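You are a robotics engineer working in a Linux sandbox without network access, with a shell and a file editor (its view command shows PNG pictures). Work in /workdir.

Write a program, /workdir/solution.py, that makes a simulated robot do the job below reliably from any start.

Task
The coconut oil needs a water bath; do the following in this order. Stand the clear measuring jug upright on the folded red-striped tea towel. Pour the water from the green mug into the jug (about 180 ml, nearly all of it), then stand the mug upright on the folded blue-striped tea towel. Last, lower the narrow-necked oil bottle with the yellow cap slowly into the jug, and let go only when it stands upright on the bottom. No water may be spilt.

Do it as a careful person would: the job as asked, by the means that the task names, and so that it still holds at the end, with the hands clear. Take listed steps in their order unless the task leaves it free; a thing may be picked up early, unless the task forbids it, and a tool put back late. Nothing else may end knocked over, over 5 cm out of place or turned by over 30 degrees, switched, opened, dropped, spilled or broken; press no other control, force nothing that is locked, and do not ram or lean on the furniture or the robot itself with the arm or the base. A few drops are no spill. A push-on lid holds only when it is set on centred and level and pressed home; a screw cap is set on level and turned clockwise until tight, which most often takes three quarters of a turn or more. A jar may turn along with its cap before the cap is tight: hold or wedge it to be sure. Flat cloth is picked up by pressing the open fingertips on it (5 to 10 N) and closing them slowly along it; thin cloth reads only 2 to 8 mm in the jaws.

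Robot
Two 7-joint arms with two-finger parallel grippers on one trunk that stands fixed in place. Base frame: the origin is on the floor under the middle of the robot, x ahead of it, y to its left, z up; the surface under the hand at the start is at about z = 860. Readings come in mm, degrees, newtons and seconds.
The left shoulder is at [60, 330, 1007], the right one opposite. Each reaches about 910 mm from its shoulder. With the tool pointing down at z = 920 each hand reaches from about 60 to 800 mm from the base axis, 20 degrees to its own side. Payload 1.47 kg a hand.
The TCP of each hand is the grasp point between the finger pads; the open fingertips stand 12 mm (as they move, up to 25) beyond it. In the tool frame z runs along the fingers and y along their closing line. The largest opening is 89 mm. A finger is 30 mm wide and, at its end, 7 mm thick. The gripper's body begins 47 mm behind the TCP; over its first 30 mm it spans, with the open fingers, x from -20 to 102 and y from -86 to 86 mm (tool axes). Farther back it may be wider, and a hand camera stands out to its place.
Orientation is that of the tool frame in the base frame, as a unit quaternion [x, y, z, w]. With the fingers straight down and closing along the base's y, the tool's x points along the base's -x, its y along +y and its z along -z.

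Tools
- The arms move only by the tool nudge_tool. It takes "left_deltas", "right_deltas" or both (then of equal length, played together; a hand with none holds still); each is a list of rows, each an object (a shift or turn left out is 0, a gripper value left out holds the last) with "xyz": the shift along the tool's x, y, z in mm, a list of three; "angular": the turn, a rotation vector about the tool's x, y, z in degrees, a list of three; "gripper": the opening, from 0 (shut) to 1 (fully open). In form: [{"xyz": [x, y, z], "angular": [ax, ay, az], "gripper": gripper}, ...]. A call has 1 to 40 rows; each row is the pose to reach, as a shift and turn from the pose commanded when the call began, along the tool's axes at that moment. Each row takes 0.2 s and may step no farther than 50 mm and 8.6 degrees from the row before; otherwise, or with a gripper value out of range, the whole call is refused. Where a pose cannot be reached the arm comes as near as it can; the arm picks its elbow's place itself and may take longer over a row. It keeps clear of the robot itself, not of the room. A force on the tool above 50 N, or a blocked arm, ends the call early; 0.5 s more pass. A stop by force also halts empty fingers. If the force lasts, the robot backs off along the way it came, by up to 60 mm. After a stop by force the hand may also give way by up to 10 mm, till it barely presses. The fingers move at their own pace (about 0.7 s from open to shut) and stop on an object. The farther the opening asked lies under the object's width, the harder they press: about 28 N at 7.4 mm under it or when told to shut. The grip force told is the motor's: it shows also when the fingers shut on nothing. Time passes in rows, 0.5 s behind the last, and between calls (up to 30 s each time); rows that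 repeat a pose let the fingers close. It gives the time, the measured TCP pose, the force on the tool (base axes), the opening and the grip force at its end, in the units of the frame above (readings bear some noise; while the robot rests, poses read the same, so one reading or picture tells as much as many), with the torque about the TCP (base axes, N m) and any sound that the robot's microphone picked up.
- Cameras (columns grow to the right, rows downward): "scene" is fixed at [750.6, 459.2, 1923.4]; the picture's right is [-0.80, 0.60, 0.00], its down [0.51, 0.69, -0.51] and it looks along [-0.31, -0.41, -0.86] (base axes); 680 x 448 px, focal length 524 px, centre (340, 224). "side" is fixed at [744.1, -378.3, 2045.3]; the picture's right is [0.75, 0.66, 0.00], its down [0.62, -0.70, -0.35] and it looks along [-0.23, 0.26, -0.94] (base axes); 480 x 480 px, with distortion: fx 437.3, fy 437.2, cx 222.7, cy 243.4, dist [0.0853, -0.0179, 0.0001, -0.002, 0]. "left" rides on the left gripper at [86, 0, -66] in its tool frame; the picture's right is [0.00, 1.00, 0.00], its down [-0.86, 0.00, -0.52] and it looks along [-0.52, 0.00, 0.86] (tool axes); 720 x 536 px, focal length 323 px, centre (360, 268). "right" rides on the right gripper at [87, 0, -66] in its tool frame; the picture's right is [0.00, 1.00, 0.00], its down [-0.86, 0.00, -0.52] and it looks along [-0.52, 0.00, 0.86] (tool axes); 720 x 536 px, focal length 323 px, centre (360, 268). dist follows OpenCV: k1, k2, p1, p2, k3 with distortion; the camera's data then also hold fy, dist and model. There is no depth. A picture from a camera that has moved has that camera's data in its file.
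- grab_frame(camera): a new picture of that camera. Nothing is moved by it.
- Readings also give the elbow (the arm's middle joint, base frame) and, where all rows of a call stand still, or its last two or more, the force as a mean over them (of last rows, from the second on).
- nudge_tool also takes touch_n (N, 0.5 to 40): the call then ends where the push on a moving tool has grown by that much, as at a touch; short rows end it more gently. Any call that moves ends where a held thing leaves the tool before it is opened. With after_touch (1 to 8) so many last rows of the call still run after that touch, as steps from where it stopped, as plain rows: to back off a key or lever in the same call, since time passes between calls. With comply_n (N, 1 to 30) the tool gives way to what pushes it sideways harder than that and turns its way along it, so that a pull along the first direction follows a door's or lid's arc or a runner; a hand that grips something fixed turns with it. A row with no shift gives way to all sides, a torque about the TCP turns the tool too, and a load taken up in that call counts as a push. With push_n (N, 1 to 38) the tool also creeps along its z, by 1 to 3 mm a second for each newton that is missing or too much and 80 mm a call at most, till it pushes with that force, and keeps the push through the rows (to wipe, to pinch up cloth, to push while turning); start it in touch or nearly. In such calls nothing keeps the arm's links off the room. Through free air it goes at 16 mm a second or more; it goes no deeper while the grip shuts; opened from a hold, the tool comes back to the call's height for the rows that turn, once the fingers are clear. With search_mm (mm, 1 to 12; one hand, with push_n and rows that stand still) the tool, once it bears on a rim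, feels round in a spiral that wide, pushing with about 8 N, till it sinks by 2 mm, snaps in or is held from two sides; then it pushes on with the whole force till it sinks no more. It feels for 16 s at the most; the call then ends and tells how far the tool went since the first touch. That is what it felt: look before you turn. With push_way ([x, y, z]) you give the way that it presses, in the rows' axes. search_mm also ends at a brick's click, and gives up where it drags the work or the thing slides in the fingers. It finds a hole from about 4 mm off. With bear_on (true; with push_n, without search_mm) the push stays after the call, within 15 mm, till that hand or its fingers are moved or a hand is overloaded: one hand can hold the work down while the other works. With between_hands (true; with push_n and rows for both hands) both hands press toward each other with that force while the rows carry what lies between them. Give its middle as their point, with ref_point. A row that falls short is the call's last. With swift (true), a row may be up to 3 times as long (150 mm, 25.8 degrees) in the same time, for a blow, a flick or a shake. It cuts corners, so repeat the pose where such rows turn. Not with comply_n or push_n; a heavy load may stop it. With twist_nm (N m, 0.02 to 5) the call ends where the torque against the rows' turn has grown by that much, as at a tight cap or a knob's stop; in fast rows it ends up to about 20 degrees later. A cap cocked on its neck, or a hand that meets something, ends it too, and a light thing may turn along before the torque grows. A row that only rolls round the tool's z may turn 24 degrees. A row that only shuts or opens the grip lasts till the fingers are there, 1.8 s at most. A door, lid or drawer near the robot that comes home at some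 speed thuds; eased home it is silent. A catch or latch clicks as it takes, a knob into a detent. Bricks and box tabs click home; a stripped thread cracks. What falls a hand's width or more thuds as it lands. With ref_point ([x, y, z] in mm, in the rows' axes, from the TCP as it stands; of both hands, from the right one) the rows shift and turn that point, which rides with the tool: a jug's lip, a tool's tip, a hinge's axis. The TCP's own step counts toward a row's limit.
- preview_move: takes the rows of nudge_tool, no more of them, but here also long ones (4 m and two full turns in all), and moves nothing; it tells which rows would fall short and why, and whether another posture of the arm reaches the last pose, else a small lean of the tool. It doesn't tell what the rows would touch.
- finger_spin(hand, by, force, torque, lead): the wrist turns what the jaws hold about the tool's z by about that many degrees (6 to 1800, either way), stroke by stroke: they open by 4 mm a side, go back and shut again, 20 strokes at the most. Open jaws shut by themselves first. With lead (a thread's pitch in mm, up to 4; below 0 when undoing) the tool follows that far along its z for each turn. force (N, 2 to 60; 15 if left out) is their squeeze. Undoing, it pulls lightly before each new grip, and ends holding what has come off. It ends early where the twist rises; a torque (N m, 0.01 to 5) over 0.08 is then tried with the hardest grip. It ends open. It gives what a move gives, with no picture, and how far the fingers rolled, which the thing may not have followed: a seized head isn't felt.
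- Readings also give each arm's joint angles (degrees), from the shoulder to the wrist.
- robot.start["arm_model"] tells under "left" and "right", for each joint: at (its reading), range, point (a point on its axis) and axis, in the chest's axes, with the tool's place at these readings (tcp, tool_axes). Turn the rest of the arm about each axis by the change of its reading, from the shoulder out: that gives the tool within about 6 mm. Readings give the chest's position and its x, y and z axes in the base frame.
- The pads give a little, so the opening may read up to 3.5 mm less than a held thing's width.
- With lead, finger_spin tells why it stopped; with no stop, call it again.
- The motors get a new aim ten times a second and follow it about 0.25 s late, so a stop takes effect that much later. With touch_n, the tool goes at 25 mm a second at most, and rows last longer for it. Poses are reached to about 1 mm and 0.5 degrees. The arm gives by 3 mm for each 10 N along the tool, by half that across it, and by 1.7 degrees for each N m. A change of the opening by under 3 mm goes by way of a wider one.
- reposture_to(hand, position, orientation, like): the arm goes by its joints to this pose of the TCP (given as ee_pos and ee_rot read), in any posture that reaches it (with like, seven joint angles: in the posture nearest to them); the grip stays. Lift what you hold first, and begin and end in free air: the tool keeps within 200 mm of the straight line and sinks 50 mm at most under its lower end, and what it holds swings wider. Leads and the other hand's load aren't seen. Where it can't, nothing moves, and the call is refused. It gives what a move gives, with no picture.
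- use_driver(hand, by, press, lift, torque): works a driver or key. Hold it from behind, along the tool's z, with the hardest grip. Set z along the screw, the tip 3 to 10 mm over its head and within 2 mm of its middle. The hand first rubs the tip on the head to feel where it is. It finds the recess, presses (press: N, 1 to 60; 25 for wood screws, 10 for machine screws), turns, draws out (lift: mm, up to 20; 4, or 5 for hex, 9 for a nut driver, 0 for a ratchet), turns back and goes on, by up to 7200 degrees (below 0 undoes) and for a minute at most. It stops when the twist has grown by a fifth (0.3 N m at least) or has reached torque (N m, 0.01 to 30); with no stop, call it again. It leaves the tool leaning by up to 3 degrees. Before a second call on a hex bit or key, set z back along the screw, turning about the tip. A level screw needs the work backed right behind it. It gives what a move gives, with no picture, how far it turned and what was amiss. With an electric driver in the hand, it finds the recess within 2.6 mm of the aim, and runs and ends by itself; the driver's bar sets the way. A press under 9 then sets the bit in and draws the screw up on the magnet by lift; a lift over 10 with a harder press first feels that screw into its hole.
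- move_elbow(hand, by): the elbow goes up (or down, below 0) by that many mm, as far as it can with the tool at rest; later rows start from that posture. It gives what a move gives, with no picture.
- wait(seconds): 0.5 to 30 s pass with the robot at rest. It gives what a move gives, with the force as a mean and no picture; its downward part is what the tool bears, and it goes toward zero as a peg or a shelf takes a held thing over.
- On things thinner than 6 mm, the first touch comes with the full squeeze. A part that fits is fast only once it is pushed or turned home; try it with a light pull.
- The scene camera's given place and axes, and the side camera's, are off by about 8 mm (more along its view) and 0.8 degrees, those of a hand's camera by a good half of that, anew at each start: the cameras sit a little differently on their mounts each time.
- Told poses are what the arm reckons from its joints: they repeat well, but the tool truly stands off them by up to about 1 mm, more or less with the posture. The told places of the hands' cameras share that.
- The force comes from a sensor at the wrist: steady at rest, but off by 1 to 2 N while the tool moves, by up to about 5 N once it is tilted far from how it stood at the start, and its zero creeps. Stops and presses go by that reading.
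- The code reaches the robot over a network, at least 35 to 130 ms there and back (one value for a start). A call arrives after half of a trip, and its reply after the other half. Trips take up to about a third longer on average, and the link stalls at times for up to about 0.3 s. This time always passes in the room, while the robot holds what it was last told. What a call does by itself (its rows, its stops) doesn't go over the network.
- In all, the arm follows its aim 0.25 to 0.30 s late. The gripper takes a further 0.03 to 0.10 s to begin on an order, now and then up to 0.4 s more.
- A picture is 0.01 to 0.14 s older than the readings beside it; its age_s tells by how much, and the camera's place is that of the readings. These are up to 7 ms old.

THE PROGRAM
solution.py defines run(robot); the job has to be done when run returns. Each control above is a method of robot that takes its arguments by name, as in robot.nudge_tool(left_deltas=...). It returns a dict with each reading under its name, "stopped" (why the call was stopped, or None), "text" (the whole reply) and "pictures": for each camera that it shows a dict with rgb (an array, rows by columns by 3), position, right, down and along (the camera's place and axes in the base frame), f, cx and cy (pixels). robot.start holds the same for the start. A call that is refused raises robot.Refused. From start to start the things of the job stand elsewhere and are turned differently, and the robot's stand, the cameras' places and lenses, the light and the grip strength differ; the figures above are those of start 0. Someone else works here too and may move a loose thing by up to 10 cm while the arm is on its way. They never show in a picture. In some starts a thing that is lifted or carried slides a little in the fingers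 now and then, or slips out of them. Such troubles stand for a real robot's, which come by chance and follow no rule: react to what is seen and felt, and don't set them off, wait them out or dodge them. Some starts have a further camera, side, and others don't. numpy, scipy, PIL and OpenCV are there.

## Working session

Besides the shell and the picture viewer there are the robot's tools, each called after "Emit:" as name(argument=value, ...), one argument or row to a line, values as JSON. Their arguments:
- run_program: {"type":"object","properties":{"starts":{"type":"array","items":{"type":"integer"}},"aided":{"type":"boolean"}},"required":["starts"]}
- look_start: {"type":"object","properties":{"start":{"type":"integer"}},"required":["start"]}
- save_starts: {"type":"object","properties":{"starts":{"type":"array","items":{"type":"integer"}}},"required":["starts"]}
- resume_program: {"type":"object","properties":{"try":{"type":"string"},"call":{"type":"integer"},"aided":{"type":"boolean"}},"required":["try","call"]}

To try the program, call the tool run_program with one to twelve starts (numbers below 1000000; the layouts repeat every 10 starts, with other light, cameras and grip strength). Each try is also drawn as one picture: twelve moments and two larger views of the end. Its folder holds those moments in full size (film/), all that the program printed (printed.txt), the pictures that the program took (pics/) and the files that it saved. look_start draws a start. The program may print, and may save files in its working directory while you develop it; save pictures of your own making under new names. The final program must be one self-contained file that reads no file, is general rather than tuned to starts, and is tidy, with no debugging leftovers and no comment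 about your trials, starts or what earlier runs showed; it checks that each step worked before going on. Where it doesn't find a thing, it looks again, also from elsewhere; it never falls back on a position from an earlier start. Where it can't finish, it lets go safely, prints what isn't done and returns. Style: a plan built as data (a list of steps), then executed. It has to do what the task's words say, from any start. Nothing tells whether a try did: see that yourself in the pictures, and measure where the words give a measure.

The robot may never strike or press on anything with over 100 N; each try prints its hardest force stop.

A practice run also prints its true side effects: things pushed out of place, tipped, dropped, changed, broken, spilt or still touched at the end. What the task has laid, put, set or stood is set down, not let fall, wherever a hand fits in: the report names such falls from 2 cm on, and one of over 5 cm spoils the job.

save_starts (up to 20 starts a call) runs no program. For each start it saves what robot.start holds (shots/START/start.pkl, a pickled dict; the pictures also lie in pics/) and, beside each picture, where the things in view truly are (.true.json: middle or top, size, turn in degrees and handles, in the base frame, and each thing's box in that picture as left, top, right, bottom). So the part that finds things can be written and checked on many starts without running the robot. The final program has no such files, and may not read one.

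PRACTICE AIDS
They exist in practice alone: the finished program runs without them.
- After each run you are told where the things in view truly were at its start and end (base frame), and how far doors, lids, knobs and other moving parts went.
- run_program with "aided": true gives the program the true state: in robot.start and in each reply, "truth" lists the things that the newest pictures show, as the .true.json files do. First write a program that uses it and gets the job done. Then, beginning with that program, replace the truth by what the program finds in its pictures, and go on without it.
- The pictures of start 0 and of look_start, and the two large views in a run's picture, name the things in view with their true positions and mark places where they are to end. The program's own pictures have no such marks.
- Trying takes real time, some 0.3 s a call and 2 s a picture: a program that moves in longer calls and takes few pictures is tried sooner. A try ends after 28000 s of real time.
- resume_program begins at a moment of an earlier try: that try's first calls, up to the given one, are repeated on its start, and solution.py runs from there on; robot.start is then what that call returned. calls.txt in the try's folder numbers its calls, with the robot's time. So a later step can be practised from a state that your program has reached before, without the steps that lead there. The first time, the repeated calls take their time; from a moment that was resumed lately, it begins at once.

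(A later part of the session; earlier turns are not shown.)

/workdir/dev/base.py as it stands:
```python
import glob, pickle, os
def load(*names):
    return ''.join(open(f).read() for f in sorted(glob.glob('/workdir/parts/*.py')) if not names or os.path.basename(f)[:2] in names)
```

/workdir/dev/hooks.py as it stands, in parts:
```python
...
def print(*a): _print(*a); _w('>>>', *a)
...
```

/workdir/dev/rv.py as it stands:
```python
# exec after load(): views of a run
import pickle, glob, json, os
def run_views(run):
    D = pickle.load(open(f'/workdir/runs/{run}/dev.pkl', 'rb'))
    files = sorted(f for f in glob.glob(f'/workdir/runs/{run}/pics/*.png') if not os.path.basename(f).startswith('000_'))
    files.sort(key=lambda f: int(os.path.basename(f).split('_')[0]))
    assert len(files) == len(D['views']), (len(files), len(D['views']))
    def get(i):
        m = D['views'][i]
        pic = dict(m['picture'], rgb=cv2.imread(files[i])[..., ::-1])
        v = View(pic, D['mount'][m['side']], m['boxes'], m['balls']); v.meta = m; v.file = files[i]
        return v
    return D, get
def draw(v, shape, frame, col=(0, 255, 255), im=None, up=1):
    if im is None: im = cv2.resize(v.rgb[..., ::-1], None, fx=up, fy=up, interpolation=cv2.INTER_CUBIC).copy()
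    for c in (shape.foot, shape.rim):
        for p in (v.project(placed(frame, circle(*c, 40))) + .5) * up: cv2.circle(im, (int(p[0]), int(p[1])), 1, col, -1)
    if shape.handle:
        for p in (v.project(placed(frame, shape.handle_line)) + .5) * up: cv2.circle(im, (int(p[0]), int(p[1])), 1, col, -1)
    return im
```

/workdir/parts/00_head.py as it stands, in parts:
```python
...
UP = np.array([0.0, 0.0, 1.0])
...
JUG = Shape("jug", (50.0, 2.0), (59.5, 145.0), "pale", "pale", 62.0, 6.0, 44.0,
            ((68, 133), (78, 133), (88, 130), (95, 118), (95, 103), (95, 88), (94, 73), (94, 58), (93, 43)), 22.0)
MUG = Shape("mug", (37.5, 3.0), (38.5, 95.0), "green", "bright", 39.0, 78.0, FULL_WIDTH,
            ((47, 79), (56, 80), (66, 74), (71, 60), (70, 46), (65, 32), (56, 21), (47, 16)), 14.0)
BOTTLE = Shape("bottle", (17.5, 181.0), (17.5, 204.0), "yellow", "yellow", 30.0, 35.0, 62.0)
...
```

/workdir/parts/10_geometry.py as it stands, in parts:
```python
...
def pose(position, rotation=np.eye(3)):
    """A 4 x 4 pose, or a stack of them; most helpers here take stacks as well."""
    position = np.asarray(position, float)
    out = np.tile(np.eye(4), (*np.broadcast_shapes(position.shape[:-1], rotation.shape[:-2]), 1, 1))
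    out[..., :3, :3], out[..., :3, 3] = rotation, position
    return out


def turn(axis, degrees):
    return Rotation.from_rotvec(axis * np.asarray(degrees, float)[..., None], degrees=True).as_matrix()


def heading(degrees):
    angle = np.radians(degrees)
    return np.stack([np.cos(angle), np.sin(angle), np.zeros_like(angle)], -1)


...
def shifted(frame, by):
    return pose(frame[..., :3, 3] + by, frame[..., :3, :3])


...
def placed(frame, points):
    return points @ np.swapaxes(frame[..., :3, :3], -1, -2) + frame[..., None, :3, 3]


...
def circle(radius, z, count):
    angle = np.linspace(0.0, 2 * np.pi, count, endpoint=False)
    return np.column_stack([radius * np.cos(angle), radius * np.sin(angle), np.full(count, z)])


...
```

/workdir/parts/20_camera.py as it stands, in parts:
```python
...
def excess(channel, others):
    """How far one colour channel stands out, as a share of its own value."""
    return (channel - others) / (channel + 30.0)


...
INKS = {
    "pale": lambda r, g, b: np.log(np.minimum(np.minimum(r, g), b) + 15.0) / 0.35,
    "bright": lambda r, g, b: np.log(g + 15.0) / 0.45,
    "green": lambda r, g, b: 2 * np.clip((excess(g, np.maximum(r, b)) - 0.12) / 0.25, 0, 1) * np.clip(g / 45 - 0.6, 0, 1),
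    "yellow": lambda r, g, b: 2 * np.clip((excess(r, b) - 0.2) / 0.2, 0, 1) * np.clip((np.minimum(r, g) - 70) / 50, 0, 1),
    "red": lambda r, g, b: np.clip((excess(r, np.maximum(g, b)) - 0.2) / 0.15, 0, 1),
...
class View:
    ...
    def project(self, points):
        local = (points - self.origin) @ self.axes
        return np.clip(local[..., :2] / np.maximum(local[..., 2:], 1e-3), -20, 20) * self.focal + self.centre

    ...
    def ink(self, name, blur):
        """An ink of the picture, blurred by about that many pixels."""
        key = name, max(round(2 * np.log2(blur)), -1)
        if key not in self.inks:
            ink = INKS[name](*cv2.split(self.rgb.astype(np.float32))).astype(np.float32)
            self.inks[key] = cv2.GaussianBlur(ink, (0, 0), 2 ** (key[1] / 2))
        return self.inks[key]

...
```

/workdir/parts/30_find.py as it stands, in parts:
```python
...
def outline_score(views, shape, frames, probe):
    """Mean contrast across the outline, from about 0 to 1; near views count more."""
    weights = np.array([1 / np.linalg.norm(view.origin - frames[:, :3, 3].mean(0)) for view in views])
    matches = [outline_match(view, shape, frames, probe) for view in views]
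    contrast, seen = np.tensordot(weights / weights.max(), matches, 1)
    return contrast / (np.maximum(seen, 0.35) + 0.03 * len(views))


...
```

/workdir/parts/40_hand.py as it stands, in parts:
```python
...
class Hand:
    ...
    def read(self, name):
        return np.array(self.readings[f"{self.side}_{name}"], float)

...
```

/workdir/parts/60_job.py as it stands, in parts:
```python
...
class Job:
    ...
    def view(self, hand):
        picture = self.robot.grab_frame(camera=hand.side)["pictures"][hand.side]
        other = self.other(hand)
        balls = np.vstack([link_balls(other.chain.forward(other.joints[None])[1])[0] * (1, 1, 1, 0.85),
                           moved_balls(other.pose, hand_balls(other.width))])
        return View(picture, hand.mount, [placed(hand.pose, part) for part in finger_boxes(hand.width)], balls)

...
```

```bash
cd /workdir; cat > exp/held_data.py <<'EOF'
import sys; sys.path[:0]=['/workdir','/workdir/dev']
from base import *
def log(*a): pass
exec(load('00','10','20','30')); exec(open('/workdir/dev/rv.py').read())
SH={'jug':JUG,'mug':MUG,'bottle':BOTTLE}
def held_cases(runs,name):
    out=[]
    for run in runs:
        D,get=run_views(run); V=D['views']
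        for i,m in enumerate(V):
            if name not in m['things'] or 'gripped' not in m: continue
            F,h=m['things'][name]
            if h!=m['side'] or name not in m['truth']: continue
            if i and V[i-1]['side']==h and abs(V[i-1]['t']-m['t'])<0.8: continue
            if i>1 and V[i-2]['side']==h and abs(V[i-2]['t']-m['t'])<0.8: continue
            other=[j for j in range(max(i-3,0),min(i+4,len(V))) if V[j]['side']!=h and abs(V[j]['t']-m['t'])<1.0]
            out.append(dict(run=run,i=i,j=other[0] if other else None,get=get,m=m,nominal=m['T']@m['gripped'][name],truth=m['truth'][name]))
    return out
def centre(name,F): return placed(F,np.array([[{'jug':15,'mug':19}.get(name,0),0,{'jug':72.5,'mug':47.5,'bottle':100.5}[name]]]))[0]
def tilt(F): return np.degrees(np.arccos(np.clip(F[2,2],-1,1)))
EOF
cat > exp/h1.py <<'EOF'
exec(open('/workdir/exp/held_data.py').read())
import glob,os
runs=[os.path.basename(p) for p in sorted(glob.glob('/workdir/runs/*')) if os.path.exists(p+'/dev.pkl')]
ok=[]
for r in runs:
    try:
        c=held_cases([r],'mug'); print(r,len(c), len(held_cases([r],'bottle')), len(held_cases([r],'jug')))
    except Exception as e: print(r,'ERR',repr(e)[:60])
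C=held_cases(['013_start1','013_start3'],'mug')
ims=[]
for c in [C[k] for k in (0,4,6,7)]:
    v=c['get'](c['i']); F=c['nominal']; F=shifted(F,c['truth'][3]-centre('mug',F))
    im=draw(v,MUG,F); ink=v.ink('green',0.7)
    im2=cv2.cvtColor((ink*120*(0.3+0.7*v.clear)+30*(1-v.clear)).clip(0,255).astype('u1'),cv2.COLOR_GRAY2BGR); im2=draw(v,MUG,F,im=im2)
    ims.append(np.vstack([im,im2]))
cv2.imwrite('/workdir/viz/a.png',cv2.resize(np.hstack(ims),None,fx=.68,fy=.68,interpolation=cv2.INTER_AREA))
EOF
python3 exp/h1.py
```

```text
007_start2 0 0 0
009_start1 0 0 0
009_start2 25 0 3
010_start2 ERR AssertionError((12, 11))
011_start2 1 0 0
012_start2 ERR AssertionError((9, 8))
013_start0 0 0 3
013_start1 9 4 3
013_start3 9 4 3
013_start4 24 0 3
013_start5 6 0 3
013_start6 13 0 3
```

View /workdir/viz/a.png

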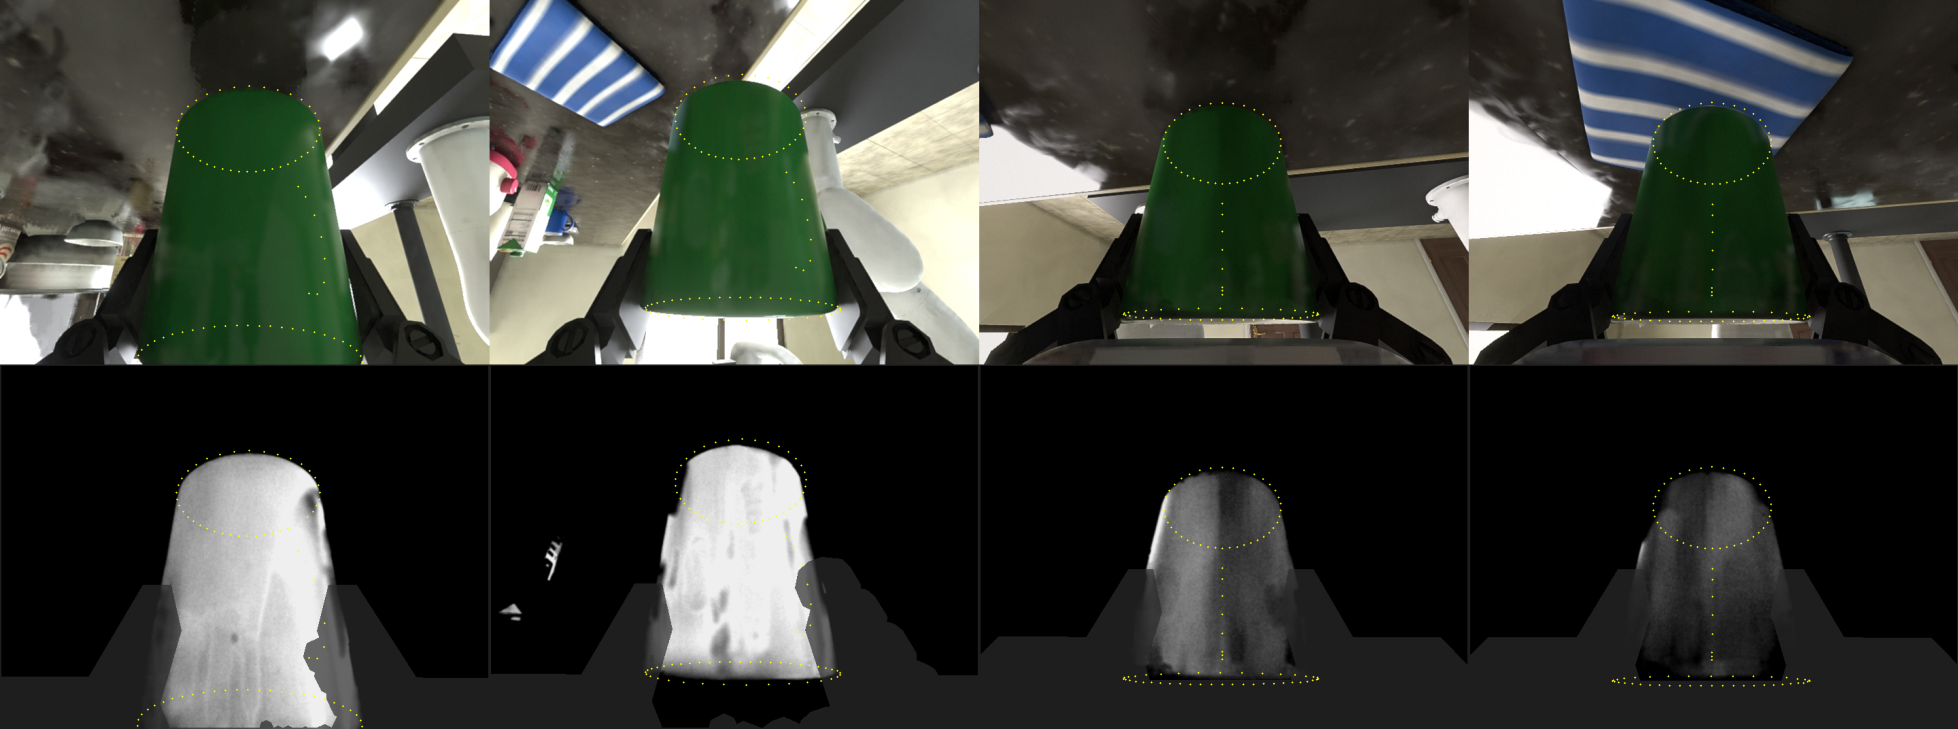

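```bash
cd /workdir; cat > exp/h2.py <<'EOF'
exec(open('/workdir/exp/held_data.py').read())
import time
C=held_cases(['009_start2','011_start2','013_start1','013_start3','013_start4','013_start5','013_start6'],'mug')
INKS['green']=eval(sys.argv[1]) if len(sys.argv)>1 and sys.argv[1] else INKS['green']
def fit(v,T,g,extra=()):
    F=T@g
    axis=T[:3,1]; side=np.cross(axis,F[:3,2])
    S=np.array(list(product(np.arange(-3,31,3.),np.arange(-9,10,3.),np.arange(-20,21,5.))))
    def frames(S):
        return pose(T[:3,3]-S[:,:1]*F[:3,2]+S[:,1:2]*side)@pose(np.zeros(3),turn(axis,S[:,2]))@pose(-T[:3,3])@F
    def score(S,probe): return outline_score([v,*extra],MUG,frames(S),probe)-np.abs(S)@[.001,.002,.001]
    best=S[score(S,3.0).argmax()]
    moves=np.array(list(product((0,-1,1),repeat=3)))
    for probe,size in ((2,1.5),(1.5,.7),(1,.3)):
        for _ in range(8):
            S=best+moves*size*[1,1,1.5]; k=score(S,probe).argmax(); best=S[k]
            if k==0: break
    return frames(best[None])[0],best,outline_score([v],MUG,frames(best[None]),2.0)[0]
E=[]; last=None
for c in C:
    if last is not None and last['run']==c['run'] and np.abs(last['truth'][3]-c['truth'][3]).max()<25 and c['i']>40 and c['run'] in('013_start4','009_start2'): continue
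    last=c
    v=c['get'](c['i']); v.boxes=[b for b in v.boxes[-1:]]; v.balls=()
    t=time.time(); F,b,s=fit(v,c['m']['T'],c['m']['gripped']['mug'])
    e=c['truth'][3]-centre('mug',F); e0=c['truth'][3]-centre('mug',c['nominal'])
    print(c['run'],c['i'],'nom err',e0.round(),'fit',b.round(1),'err',e.round(1),'tilt',round(tilt(F)),c['truth'][2],'score %.2f'%s)
    E.append([*e,tilt(F)-c['truth'][2],s])
E=np.array(E); print(np.sqrt((E**2).mean(0)).round(2),np.abs(E).max(0).round(2),E[:,4].min())
EOF
python3 exp/h2.py "lambda r,g,b: 2*np.clip((excess(g,np.maximum(r,b))-0.06)/0.15,0,1)"
```

```text
009_start2 32 nom err [-2. -1. -1.] fit [-1.1 -3.9 -2.7] err [-1.1 -3.4 -1.1] tilt 3 0 score 0.60
009_start2 35 nom err [ 2.  2. -0.] fit [-0.7 -3.6 -1.2] err [ 0.1  4.5 -1.1] tilt 8 9 score 0.70
009_start2 37 nom err [ 2.  2. -0.] fit [-3.2 -3.6 -0.8] err [ 0.3  4.1 -3.7] tilt 7 8 score 0.70
009_start2 40 nom err [ 2.  1. -5.] fit [-5.3 -3.  -2.7] err [ 4.1 -2.6 -7.7] tilt 74 72 score 0.69
009_start2 46 nom err [ 4. -3. -3.] fit [-1.4 -2.4 -6.9] err [ 3.5 -1.7 -3. ] tilt 120 122 score 0.69
009_start2 47 nom err [ 0.  4. -4.] fit [-3.9 -2.7 -3.3] err [ 0.2  4.1 -6.7] tilt 18 17 score 0.70
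009_start2 48 nom err [ 0.  4. -3.] fit [-6.7 -2.8 -2.2] err [ 0.3  4.  -9.5] tilt 19 17 score 0.71
009_start2 49 nom err [ 1.  4. -3.] fit [ 0.  -2.1 -0.6] err [-0.2  5.6 -3.3] tilt 20 16 score 0.66
009_start2 51 nom err [-0.  4. -4.] fit [-4.5 -2.6 -3.6] err [ 0.1  4.2 -7.1] tilt 17 16 score 0.71
009_start2 52 nom err [ 1.  4. -3.] fit [-5.8 -2.3 -0.9] err [ 0.7  3.5 -8.8] tilt 20 17 score 0.70
009_start2 54 nom err [ 0.  4. -4.] fit [-4.5 -2.9 -3.6] err [ 0.4  4.2 -7.3] tilt 17 16 score 0.71
009_start2 55 nom err [ 0.  4. -3.] fit [-5.1 -2.8 -3.6] err [ 0.4  4.1 -6.7] tilt 17 16 score 0.71
009_start2 57 nom err [ 0.  4. -3.] fit [-4.2 -2.8 -4. ] err [ 0.2  4.1 -6.3] tilt 17 16 score 0.70
009_start2 58 nom err [ 0.  4. -4.] fit [-5.3 -3.1 -3.2] err [ 0.2  3.9 -8.4] tilt 18 16 score 0.71
009_start2 60 nom err [ 1.  4. -3.] fit [-4.8 -2.9 -3.6] err [ 0.6  3.8 -6.7] tilt 17 16 score 0.71
009_start2 61 nom err [ 1.  4. -3.] fit [-4.6 -2.7 -2.9] err [ 0.5  3.6 -6.9] tilt 18 16 score 0.71
009_start2 63 nom err [ 1.  3. -3.] fit [-5.4 -3.2 -3.2] err [ 0.5  3.6 -7.7] tilt 18 16 score 0.72
009_start2 64 nom err [ 1.  5. -4.] fit [-3.8 -2.5 -3.6] err [ 0.8  4.6 -6.4] tilt 17 16 score 0.71
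011_start2 0 nom err [-1. -1. -1.] fit [-0.1 -4.3 -2.8] err [-0.9 -3.7  0. ] tilt 3 0 score 0.64
013_start1 36 nom err [ 1. -3.  0.] fit [-1.1 -4.4 -1.6] err [ 0.8  0.4 -1.3] tilt 2 0 score 0.82
013_start1 38 nom err [ 1. -3. -1.] fit [-0.5 -4.6 -2.4] err [-0.9 -0.  -2.1] tilt 3 0 score 0.81
013_start1 40 nom err [-1. -1. -3.] fit [-1.1 -2.4 -3.2] err [-1.2 -0.  -5.3] tilt 3 2 score 0.81
013_start1 42 nom err [-1.  1. -5.] fit [-1.5 -1.6 -1.9] err [-1.6  1.7 -7.3] tilt 2 3 score 0.78
013_start1 43 nom err [ -2.   2. -12.] fit [11.7  3.5 -2.7] err [ 0.7 -2.4 -1.4] tilt 3 2 score 0.74
013_start1 44 nom err [ -2.   1. -12.] fit [12.8  4.1 -1.1] err [ 0.6 -2.7  0.2] tilt 1 2 score 0.75
013_start1 49 nom err [ 3. -1. -1.] fit [-4.  -4.9 -0.4] err [-1.9 -0.1 -5.1] tilt 1 0 score 0.80
013_start1 54 nom err [ 3. -1. -0.] fit [-2.3 -5.2 -3.4] err [-0.7 -0.1 -3.9] tilt 3 0 score 0.77
013_start1 56 nom err [ 3. -1. -1.] fit [-2.3 -4.9 -3.5] err [-0.4 -0.1 -4.3] tilt 3 0 score 0.72
013_start3 32 nom err [ 1.  1. -0.] fit [-3.5 -4.1  0.4] err [ 2.9  5.1 -3.7] tilt 1 0 score 0.79
013_start3 34 nom err [-0.  2.  1.] fit [-3.4 -2.6  2.1] err [-1.8  5.1 -3.5] tilt 2 0 score 0.65
013_start3 36 nom err [-1.  2. -0.] fit [-11.   -2.4   8.2] err [ -3.4   6.9 -14.2] tilt 8 0 score 0.60
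013_start3 38 nom err [-0.  3. -1.] fit [-1.6 -0.5  2.4] err [-1.   3.9 -2.9] tilt 2 0 score 0.60
013_start3 39 nom err [-3.  1.  0.] fit [-3.1 -1.1  6.5] err [-6.2  2.  -5.3] tilt 6 1 score 0.56
013_start3 40 nom err [-2.  1.  1.] fit [-4.2 -2.3  4.6] err [-6.3  2.1 -5.2] tilt 5 0 score 0.61
013_start3 45 nom err [ 1. -1. -0.] fit [ 0.1 -2.1 -0.3] err [-1.1 -0.4 -0.1] tilt 0 0 score 0.70
013_start3 48 nom err [ 1.  0. -0.] fit [-3.2 -4.1 -2.8] err [-1.9  1.3 -2.5] tilt 3 0 score 0.68
013_start3 50 nom err [ 0. -0. -1.] fit [-2.3 -3.8 -0.7] err [-3.   0.5 -2.8] tilt 1 0 score 0.60
013_start4 32 nom err [ 1.  1. -1.] fit [-4.5 -3.4 -0.4] err [ 3.6  3.7 -5.8] tilt 1 0 score 0.76
013_start4 34 nom err [-1.  2. -1.] fit [-4.5 -3.1 -0.6] err [-2.3  4.5 -5.2] tilt 1 0 score 0.72
013_start4 36 nom err [ -5.   6. -15.] fit [15.2  6.1 -1.9] err [-1.2  0.3  1.3] tilt 2 8 score 0.65
013_start4 38 nom err [ -6.   9. -15.] fit [18.7 11.6  0. ] err [ 0.1 -1.4  3.3] tilt 0 11 score 0.53
013_start4 39 nom err [ -4.   9. -15.] fit [18.   9.7 -0.4] err [0.5 0.2 3.3] tilt 0 10 score 0.58
013_start4 40 nom err [ -6.  10. -14.] fit [16.4  7.  -1.2] err [-2.   3.6  2.3] tilt 1 8 score 0.54
013_start4 42 nom err [ -6.  10. -15.] fit [15.9  5.6 -1.5] err [-3.2  4.2  1.7] tilt 1 8 score 0.50
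013_start4 43 nom err [ -6.  10. -15.] fit [16.3  2.5 -1.3] err [-4.5  7.   2.2] tilt 1 8 score 0.55
013_start4 45 nom err [ -6.  10. -14.] fit [15.8 14.7 -1.5] err [ 2.  -3.4  2. ] tilt 1 8 score 0.64
013_start4 46 nom err [ -6.  10. -14.] fit [16.3  3.1 -1.3] err [-4.2  6.5  2.3] tilt 1 8 score 0.56
013_start4 48 nom err [ -5.  10. -15.] fit [15.9 14.4 -1.5] err [ 2.2 -3.1  1.8] tilt 1 8 score 0.65
013_start4 49 nom err [ -7.  10. -14.] fit [15.5  9.  -1.5] err [-1.6  1.4  1.9] tilt 2 8 score 0.54
013_start4 51 nom err [ -6.  10. -14.] fit [15.5 14.3 -1.5] err [ 1.4 -3.4  1.6] tilt 2 8 score 0.64
013_start4 52 nom err [ -6.  10. -14.] fit [16.   2.9 -1.2] err [-4.1  7.   2.3] tilt 1 7 score 0.56
013_start4 54 nom err [ -6.  10. -15.] fit [15.5 14.3 -1.5] err [ 1.6 -3.   1.3] tilt 2 8 score 0.64
013_start4 55 nom err [ -5.   9. -14.] fit [15.2  8.3 -1.9] err [-0.6  1.4  1.6] tilt 2 7 score 0.57
013_start4 56 nom err [ -6.   9. -14.] fit [15.   7.  -2.2] err [-1.9  2.4  1.8] tilt 2 8 score 0.58
013_start4 57 nom err [ -6.  10. -14.] fit [14.2 11.2 -2.2] err [ 0.1 -0.8  0.8] tilt 2 8 score 0.65
013_start5 40 nom err [-0.  0.  0.] fit [ 0.  -2.6 -0.6] err [-1.2  2.5  0.4] tilt 1 0 score 0.52
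013_start5 42 nom err [ 1.  1. -3.] fit [ 2.4 -0.7  0.1] err [ 0.4  1.5 -0.4] tilt 0 1 score 0.64
013_start5 44 nom err [ 1.  2. -2.] fit [ 2.3 -1.7 -0.3] err [-0.4  2.6  0. ] tilt 0 1 score 0.67
013_start5 46 nom err [-6.  6. -5.] fit [-5.1 -0.9 -8.2] err [-4.5  4.6 -7.5] tilt 8 10 score 0.63
013_start5 47 nom err [-5.  6. -5.] fit [-5.5 -2.3 -8.8] err [-4.1  5.6 -7.5] tilt 9 10 score 0.57
013_start5 48 nom err [-5.  6. -4.] fit [ -2.3  -3.8 -14. ] err [-4.   5.3 -3. ] tilt 14 10 score 0.61
013_start6 32 nom err [-0. -1. -0.] fit [-2.1 -3.7 -1.9] err [-2.  -3.5 -1.8] tilt 2 0 score 0.78
013_start6 34 nom err [-1.  1. -1.] fit [-1.8 -2.  -1.9] err [-1.3  2.2 -2.1] tilt 2 0 score 0.77
013_start6 36 nom err [-1.  2. -0.] fit [-2.2 -1.6 -1.8] err [-1.6  2.8 -1.9] tilt 2 0 score 0.79
013_start6 38 nom err [-2.  3. -1.] fit [-2.2 -0.7 -2.1] err [-2.   2.6 -2.6] tilt 3 3 score 0.73
013_start6 39 nom err [-3.  1. -0.] fit [-2.7 -1.3 -2.2] err [-3.7  0.6 -2.4] tilt 2 2 score 0.72
013_start6 40 nom err [-4.  0. -1.] fit [ 1.6  0.9 -2.7] err [-2.4 -0.5  1.2] tilt 3 2 score 0.68
013_start6 53 nom err [-3.  1. -0.] fit [-3.3 -1.6  0.9] err [-4.7  1.5 -3.6] tilt 1 0 score 0.78
013_start6 58 nom err [-3.  0. -0.] fit [-3.3 -1.5  0.6] err [-4.3  0.6 -3.7] tilt 1 0 score 0.79
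013_start6 63 nom err [-3.  0. -0.] fit [-3.3 -1.5  0.6] err [-4.3  0.6 -3.7] tilt 1 0 score 0.78
013_start6 68 nom err [-3.  0. -0.] fit [-3.3 -1.5  0.6] err [-4.3  0.6 -3.7] tilt 1 0 score 0.78
013_start6 73 nom err [-3.  0. -0.] fit [-3.3 -1.6  0.9] err [-4.5  0.7 -3.8] tilt 1 0 score 0.78
013_start6 78 nom err [-3.  1. -1.] fit [-3.3 -1.6  0.3] err [-4.3  1.1 -3.9] tilt 0 1 score 0.76
013_start6 79 nom err [-3.  1. -1.] fit [-3.3 -2.6 -0.6] err [-5.   1.3 -3.6] tilt 0 0 score 0.75
[2.59 3.35 4.63 3.78 0.69] [ 6.33  7.   14.23 10.72  0.82] 0.5014246130370508
```

```bash
cd /workdir; cat > exp/h3.py <<'EOF'
exec(open('/workdir/exp/held_data.py').read())
from dataclasses import replace
from scipy.optimize import minimize
C=held_cases(['009_start2','011_start2','013_start1','013_start3','013_start4','013_start5','013_start6'],'mug')
C=[c for c in C if c['truth'][2]==0 and tilt(c['nominal'])<1 and not(c['run']=='013_start6' and c['i']>55)]
INKS['green']=lambda r,g,b: 2*np.clip((excess(g,np.maximum(r,b))-0.06)/0.15,0,1)
ims=[]
for c in C:
    v=c['get'](c['i']); v.boxes=v.boxes[-1:]; v.balls=(); c['v']=v
    t=c['truth']; c['F']=pose(t[3]-19*heading(t[1])-47.5*UP,turn(UP,t[1]))
def cost(p):
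    sh=replace(MUG,foot=(p[0],p[1]),rim=(p[2],p[3]))
    return -np.mean([outline_score([c['v']],sh,c['F'][None],1.5)[0] for c in C])
r=minimize(cost,[38,3,39,95],method='Powell'); print(len(C),r.x,r.fun,cost([37.5,3,38.5,95]))
sh=replace(MUG,foot=(r.x[0],r.x[1]),rim=(r.x[2],r.x[3]))
for c in C[1::3][:6]:
    v=c['v']; ink=v.ink('green',0.7)
    im=(v.rgb[...,::-1]/255.)**0.6*255; im=im.astype('u1').copy()
    im2=cv2.cvtColor((ink*120*(0.3+0.7*v.clear)+30*(1-v.clear)).clip(0,255).astype('u1'),cv2.COLOR_GRAY2BGR)
    ims.append(np.vstack([draw(v,sh,c['F'],im=im),draw(v,sh,c['F'],(0,0,255),im=im2)])[:,150:570])
cv2.imwrite('/workdir/viz/a.png',cv2.resize(np.hstack(ims),None,fx=.78,fy=.78,interpolation=cv2.INTER_AREA))
EOF
python3 exp/h3.py
```

```text
22 [38.09214639  2.02844772 39.52182513 94.61294952] -0.5976349971207756 -0.5447334291665168
```

View /workdir/viz/a.png

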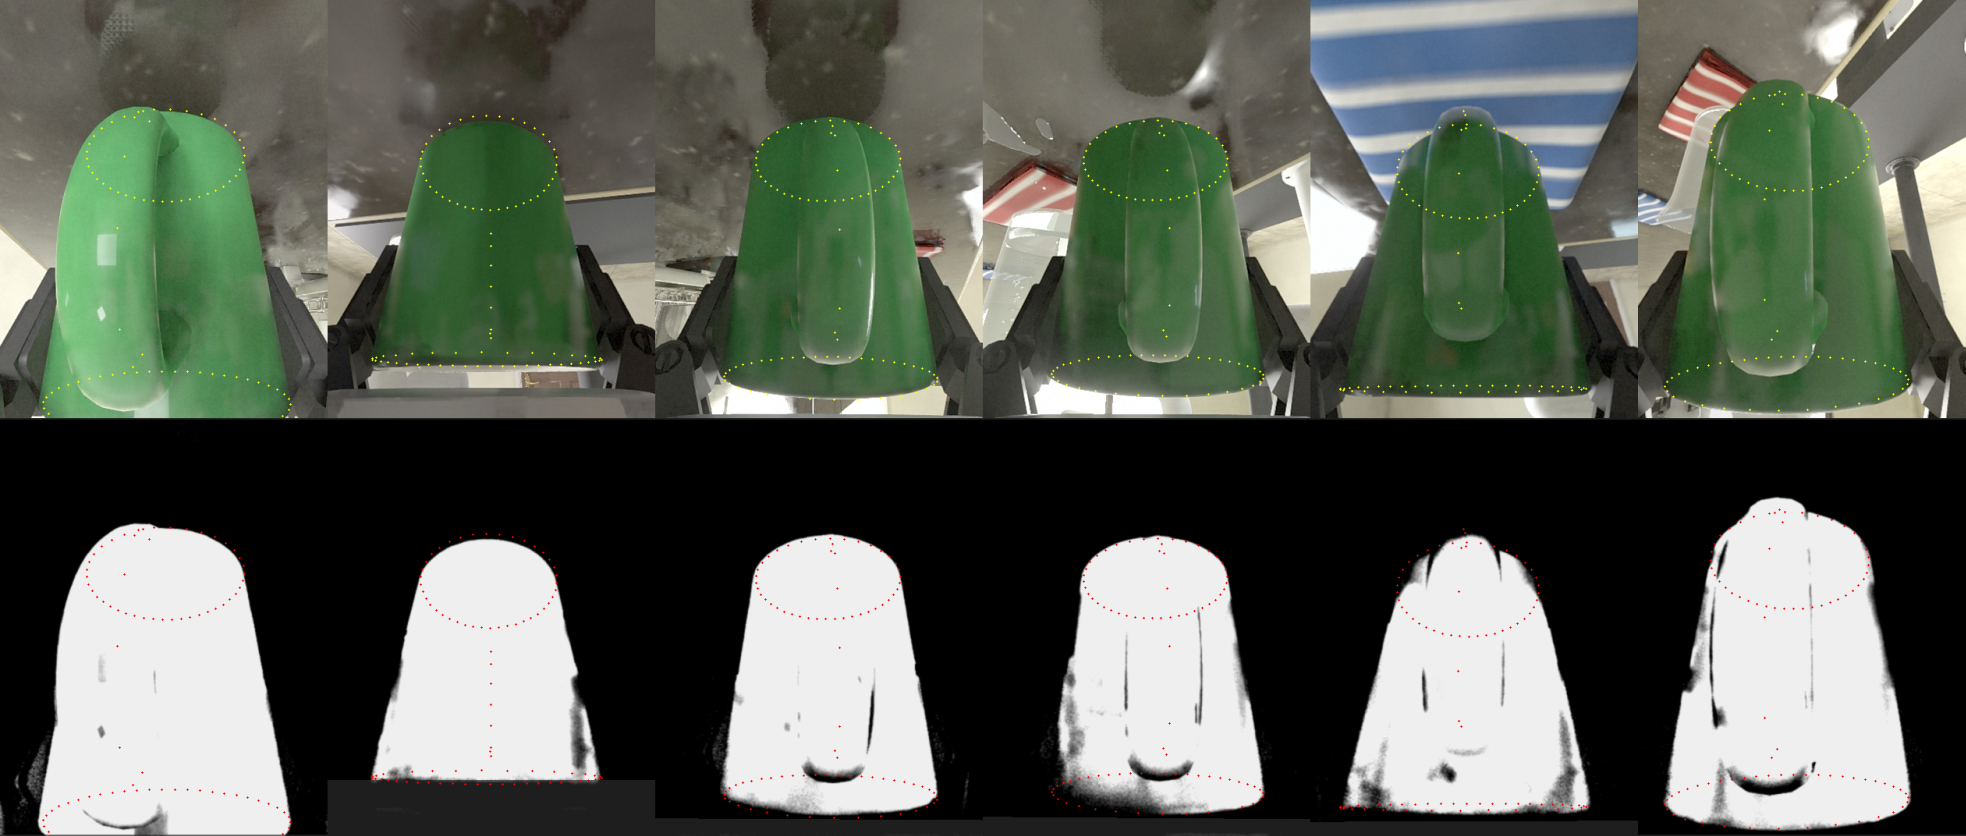

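```bash
cd /workdir; cat > exp/h4.py <<'EOF'
exec(open('/workdir/exp/held_data.py').read())
from dataclasses import replace
import time
C=held_cases(['009_start2','011_start2','013_start1','013_start3','013_start4','013_start5','013_start6'],'mug')
INKS['green']=lambda r,g,b: 2*np.clip((excess(g,np.maximum(r,b))-0.06)/0.15,0,1)
M=replace(MUG,foot=(38.0,2.0),rim=(39.5,95.0))
def handle_pts(shape):
    L=shape.handle_line
    return np.vstack([L+[3,s*shape.handle_width*.7,0] for s in(-1,1)]+[L+[3,0,-5],L+[3,0,5]])
def silhouette(view,shape,frame,scale):
    """model region"""
    im=np.zeros(view.size[::-1]//scale,np.uint8)
    def fill(pts,val): cv2.fillConvexPoly(im,cv2.convexHull(((view.project(placed(frame,pts))+.5)/scale*16-8).astype(np.int32)),val,cv2.LINE_AA,4)
    fill(np.vstack([circle(*shape.foot,24),circle(*shape.rim,24)]),255)
    if (np.linalg.inv(frame)@[*view.origin,1])[2]>shape.height: fill(circle(*shape.rim,24),0)
    if (np.linalg.inv(frame)@[*view.origin,1])[0]>40: fill(handle_pts(shape)*[.97,.7,1],255)
    return im
def fit(v,T,g,mode):
    F=T@g
    axis=T[:3,1]; side=np.cross(axis,F[:3,2])
    def frames(S):
        return pose(T[:3,3]-S[:,:1]*F[:3,2]+S[:,1:2]*side)@pose(np.zeros(3),turn(axis,S[:,2]))@pose(-T[:3,3])@F
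    if mode=='edge':
        S=np.array(list(product(np.arange(-3,31,3.),np.arange(-6,7,3.),np.arange(-20,21,5.))))
        def score(S,probe): return outline_score([v],M,frames(S),probe)-np.abs(S)@[.001,.004,.001]
        best=S[score(S,3.0).argmax()]
        moves=np.array(list(product((0,-1,1),repeat=3)))
        for probe,size in ((2,1.5),(1.5,.7),(1,.3)):
            for _ in range(8):
                S=best+moves*size*[1,1,1.5]; k=score(S,probe).argmax(); best=S[k]
                if k==0: break
        return frames(best[None])[0],best,outline_score([v],M,frames(best[None]),2.0)[0]
    ink=cv2.resize((v.ink('green',1.0)).clip(0,1),None,fx=.25,fy=.25,interpolation=cv2.INTER_AREA)
    def score(S):
        out=[]
        for f in frames(S):
            m=silhouette(v,M,f,4)/255.; out.append((m*ink).sum()/(m+ink-m*ink).sum())
        return np.array(out)-np.abs(S)@[.0003,.001,.0003]
    S=np.array(list(product(np.arange(0,31,5.),[0],np.arange(-20,21,5.)))); best=S[score(S).argmax()]
    moves=np.array(list(product((0,-1,1),repeat=3)))
    for size in (2,1,.4):
        for _ in range(8):
            S=best+moves*size*[1,1,1.5]; s=score(S); k=s.argmax(); best=S[k]
            if k==0: break
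    return frames(best[None])[0],best,s.max()
E={'edge':[],'area':[]}; seen={}
for c in C:
    key=(c['run'],c['truth'][2],tuple((c['truth'][3]/30).round())); seen[key]=seen.get(key,0)+1
    if seen[key]>1: continue
    v=c['get'](c['i']); v.boxes=[]; v.balls=()
    e0=c['truth'][3]-centre('mug',c['nominal']); txt=f"{c['run'][2:3]}{c['run'][-1]} {c['i']} nom {e0.round()} t{c['truth'][2]}"
    for mode in E:
        t=time.time(); F,b,s=fit(v,c['m']['T'],c['m']['gripped']['mug'],mode)
        e=c['truth'][3]-centre('mug',F)
        txt+=f" | {b.round()} err {e.round()} t{round(tilt(F))} {s:.2f}"
        E[mode].append([*e,tilt(F)-c['truth'][2],s,time.time()-t])
    print(txt.replace('. ',' ').replace('.]',']'))
for mode in E:
    X=np.array(E[mode]); print(mode,np.sqrt((X**2).mean(0)).round(2),np.abs(X).max(0).round(2),X[:,4].min())
EOF
python3 exp/h4.py
```

```text
92 32 nom [-2 -1 -1] t0 | [ 1 -1 -2] err [-2 -1  1] t2 0.65 | [-4 -1  3] err [-1 -3 -6] t3 0.94
92 35 nom [ 2  2 -0] t9 | [-0 -1 -0] err [ 1  3 -1] t9 0.70 | [-4 -1  2] err [ 1  2 -5] t11 0.94
92 37 nom [ 2  2 -0] t8 | [-3 -1  0] err [ 1  2 -4] t8 0.69 | [-5 -1  3] err [ 1  3 -7] t11 0.94
92 40 nom [ 2  1 -5] t72 | [-4 -1 -3] err [ 4 -2 -5] t74 0.69 | [ 0  2 -4] err [ 2  2 -1] t72 0.95
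92 42 nom [ 3 -1 -4] t87 | [-6 -1 -2] err [ 6 -5 -4] t90 0.72 | [-4  0 -1] err [ 5 -4 -3] t91 0.96
92 44 nom [ 4 -2 -3] t105 | [-4 -1 -3] err [ 5 -4 -1] t107 0.72 | [-4  0 -2] err [ 5 -5 -1] t108 0.95
92 46 nom [ 4 -3 -3] t122 | [-3 -0 -5] err [ 4 -3 -0] t122 0.69 | [ 0  2 -5] err [ 2  1 -1] t122 0.95
92 47 nom [ 0  4 -4] t17 | [-7 -1 -1] err [  1   2 -10] t21 0.71 | [ 0  2 -4] err [ 2  1 -1] t18 0.94
92 48 nom [ 0  4 -3] t17 | [-6 -0 -1] err [ 1  2 -9] t20 0.71 | [ 0  2 -4] err [ 1  2 -1] t18 0.93
92 49 nom [ 1  4 -3] t16 | [-4 -0 -2] err [ 2  3 -6] t19 0.70 | [-4  0 -2] err [ 2  2 -5] t19 0.93
92 51 nom [-0  4 -4] t16 | [-5  0 -2] err [ 1  2 -7] t19 0.71 | [-4  1 -1] err [ 1  2 -7] t20 0.93
92 52 nom [ 1  4 -3] t17 | [-5  0 -0] err [ 2  2 -8] t21 0.70 | [-4  0 -2] err [ 2  2 -5] t19 0.93
12 0 nom [-1 -1 -1] t0 | [ 1 -1 -2] err [-1 -1  1] t2 0.67 | [-4 -2  3] err [-1 -4 -6] t3 0.94
31 36 nom [ 1 -3  0] t0 | [-1 -2 -1] err [ 1 -2 -1] t1 0.82 | [ 0 -1 -1] err [ 1 -3 -0] t1 0.98
31 38 nom [ 1 -3 -1] t0 | [ 1 -1  0] err [ 0 -3  0] t0 0.81 | [ 1 -1 -1] err [ 1 -3 -0] t1 0.97
31 40 nom [-1 -1 -3] t2 | [-1  0 -2] err [-0 -2 -5] t1 0.81 | [ 3  1 -4] err [ 1 -4 -2] t4 0.96
31 42 nom [-1  1 -5] t3 | [-1  0 -1] err [-1  0 -7] t1 0.75 | [ 5  4 -4] err [ 2 -4 -1] t4 0.95
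31 43 nom [ -2   2 -12] t2 | [11  3 -4] err [ 1 -3 -2] t4 0.71 | [12  4 -3] err [ 1 -3 -2] t3 0.94
31 44 nom [ -2   1 -12] t2 | [12  3 -3] err [ 1 -3 -1] t4 0.71 | [13  5 -2] err [ 1 -4 -0] t2 0.87
31 49 nom [ 3 -1 -1] t0 | [1 1 3] err [ 3 -1  1] t3 0.77 | [-1 -1  0] err [ 1 -1 -2] t0 0.96
31 54 nom [ 3 -1 -0] t0 | [2 2 3] err [ 5 -1  2] t3 0.66 | [-1  0  0] err [ 3 -1 -1] t0 0.94
31 56 nom [ 3 -1 -1] t0 | [2 2 3] err [ 5 -1  2] t3 0.61 | [-1 -0 -1] err [ 3 -1 -2] t1 0.94
33 32 nom [ 1  1 -0] t0 | [2 1 0] err [1 0 1] t0 0.74 | [1 2 0] err [ 0 -0  1] t0 0.95
33 34 nom [-0  2  1] t0 | [1 3 1] err [ 1 -0  1] t1 0.68 | [ 0  3 -1] err [ 1 -1  1] t1 0.94
33 36 nom [-1  2 -0] t0 | [2 3 2] err [0 0 0] t2 0.62 | [ 1  2 -1] err [ 1 -0  1] t1 0.92
33 38 nom [-0  3 -1] t0 | [2 4 1] err [ 1 -0  1] t1 0.61 | [2 4 0] err [ 2 -1  1] t0 0.92
33 39 nom [-3  1  0] t1 | [ 1  1 -2] err [-1  1  1] t2 0.61 | [1 4 0] err [1 0 1] t0 0.92
33 40 nom [-2  1  1] t0 | [1 3 0] err [0 0 2] t1 0.66 | [ 1  2 -0] err [-0  0  2] t0 0.89
33 45 nom [ 1 -1 -0] t0 | [ 0 -1 -0] err [ 0 -1 -0] t0 0.70 | [0 0 0] err [ 1 -1  0] t0 0.96
33 48 nom [ 1  0 -0] t0 | [ 0 -1 -0] err [0 1 0] t0 0.67 | [-2  0 -2] err [ 2  0 -1] t2 0.93
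33 50 nom [ 0 -0 -1] t0 | [ 1 -0  0] err [ 0 -0  0] t0 0.61 | [-2  0 -3] err [ 2 -1 -1] t3 0.93
34 32 nom [ 1  1 -1] t0 | [-5 -1  1] err [ 2  2 -7] t0 0.73 | [1 2 0] err [ 0 -0 -0] t0 0.95
34 34 nom [-1  2 -1] t0 | [-4 -1  0] err [-1  3 -5] t0 0.69 | [ 1  2 -0] err [0 0 0] t1 0.95
34 36 nom [ -5   6 -15] t8 | [15  8 -2] err [-0 -2  1] t2 0.67 | [11  4 -8] err [-1 -1 -1] t8 0.94
34 38 nom [ -6   9 -15] t11 | [19 14  0] err [ 1 -4  3] t0 0.54 | [ 11   4 -11] err [-1  1 -1] t11 0.92
34 39 nom [ -4   9 -15] t10 | [18 12 -0] err [ 1 -1  3] t0 0.58 | [ 10   3 -11] err [-0  1 -1] t11 0.93
34 40 nom [ -6  10 -14] t8 | [16  3 -1] err [-4  7  2] t1 0.50 | [10  6 -9] err [-0  1 -1] t9 0.89
34 41 nom [ -6  10 -14] t8 | [16 17 -1] err [ 3 -5  2] t1 0.65 | [11  7 -8] err [-0  1 -1] t8 0.93
34 52 nom [ -6  10 -14] t7 | [16  4 -1] err [-4  6  2] t1 0.53 | [11  7 -8] err [-1  1 -1] t8 0.89
34 56 nom [ -6   9 -14] t8 | [16 15 -1] err [ 2 -4  2] t2 0.65 | [11  7 -8] err [-1  0 -1] t8 0.93
34 57 nom [ -6  10 -14] t8 | [16  8 -1] err [-2  2  2] t2 0.55 | [11  7 -7] err [-1  1 -1] t7 0.89
34 58 nom [ -6  10 -14] t7 | [15  4 -2] err [-3  5  2] t2 0.51 | [11  7 -7] err [-0  1 -1] t7 0.89
35 40 nom [-0  0  0] t0 | [ 0 -1 -0] err [-0  1  0] t0 0.54 | [-4 -2 -0] err [-1  2 -3] t0 0.94
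35 42 nom [ 1  1 -3] t1 | [3 1 0] err [ 2  1 -0] t0 0.64 | [-1 -2 -4] err [ 1  1 -3] t4 0.83
35 44 nom [ 1  2 -2] t1 | [3 0 1] err [1 1 0] t1 0.67 | [-1 -4 -4] err [-1  3 -2] t4 0.85
35 46 nom [-6  6 -5] t10 | [-5  2 -7] err [-3  3 -7] t7 0.63 | [ -1   0 -12] err [-2  3 -2] t12 0.85
35 47 nom [-5  6 -5] t10 | [-5  0 -8] err [-3  4 -7] t8 0.57 | [ -1   0 -12] err [-1  3 -2] t12 0.85
35 48 nom [-5  6 -4] t10 | [ -2  -3 -14] err [-3  5 -3] t14 0.60 | [11 -2  7] err [-9  9  4] t7 0.80
36 32 nom [-0 -1 -0] t0 | [-2 -1 -1] err [-1 -2 -2] t1 0.76 | [0 1 0] err [ 0  0 -0] t0 0.93
36 34 nom [-1  1 -1] t0 | [-2  0 -1] err [-1  1 -3] t1 0.76 | [ 0  2 -1] err [ 0 -1 -0] t1 0.95
36 36 nom [-1  2 -0] t0 | [-2 -0 -1] err [-1  2 -2] t2 0.78 | [-5  1  0] err [-1  2 -5] t0 0.94
36 38 nom [-2  3 -1] t3 | [-2  1 -1] err [-1  1 -3] t2 0.72 | [ 0  3 -2] err [-0 -1 -0] t2 0.94
36 39 nom [-3  1 -0] t2 | [-3  0 -2] err [-2  0 -3] t3 0.70 | [ 0  3 -3] err [ 1 -1  0] t3 0.95
36 40 nom [-4  0 -1] t2 | [-2  1 -1] err [-3 -0 -3] t1 0.71 | [ 1  3 -2] err [-1 -1  0] t2 0.92
36 53 nom [-3  1 -0] t0 | [ 2  2 -1] err [-0  0  2] t1 0.68 | [1 4 0] err [ 1 -0  1] t0 0.94
36 78 nom [-3  1 -1] t1 | [ 3  3 -1] err [ 1 -0  3] t2 0.67 | [1 4 1] err [ 1 -0  1] t0 0.93
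36 79 nom [-3  1 -1] t0 | [ 3  2 -4] err [ 0 -0  4] t3 0.66 | [ 1  3 -0] err [ 1 -0  1] t0 0.89
edge [2.21 2.57 3.7  3.38 0.68 0.04] [ 5.66  6.8   9.52 10.72  0.82  0.08] 0.5008879589816229
area [1.98 2.35 2.58 1.6  0.93 0.05] [8.97 9.48 6.99 3.91 0.98 0.07] 0.8005679470299497
```

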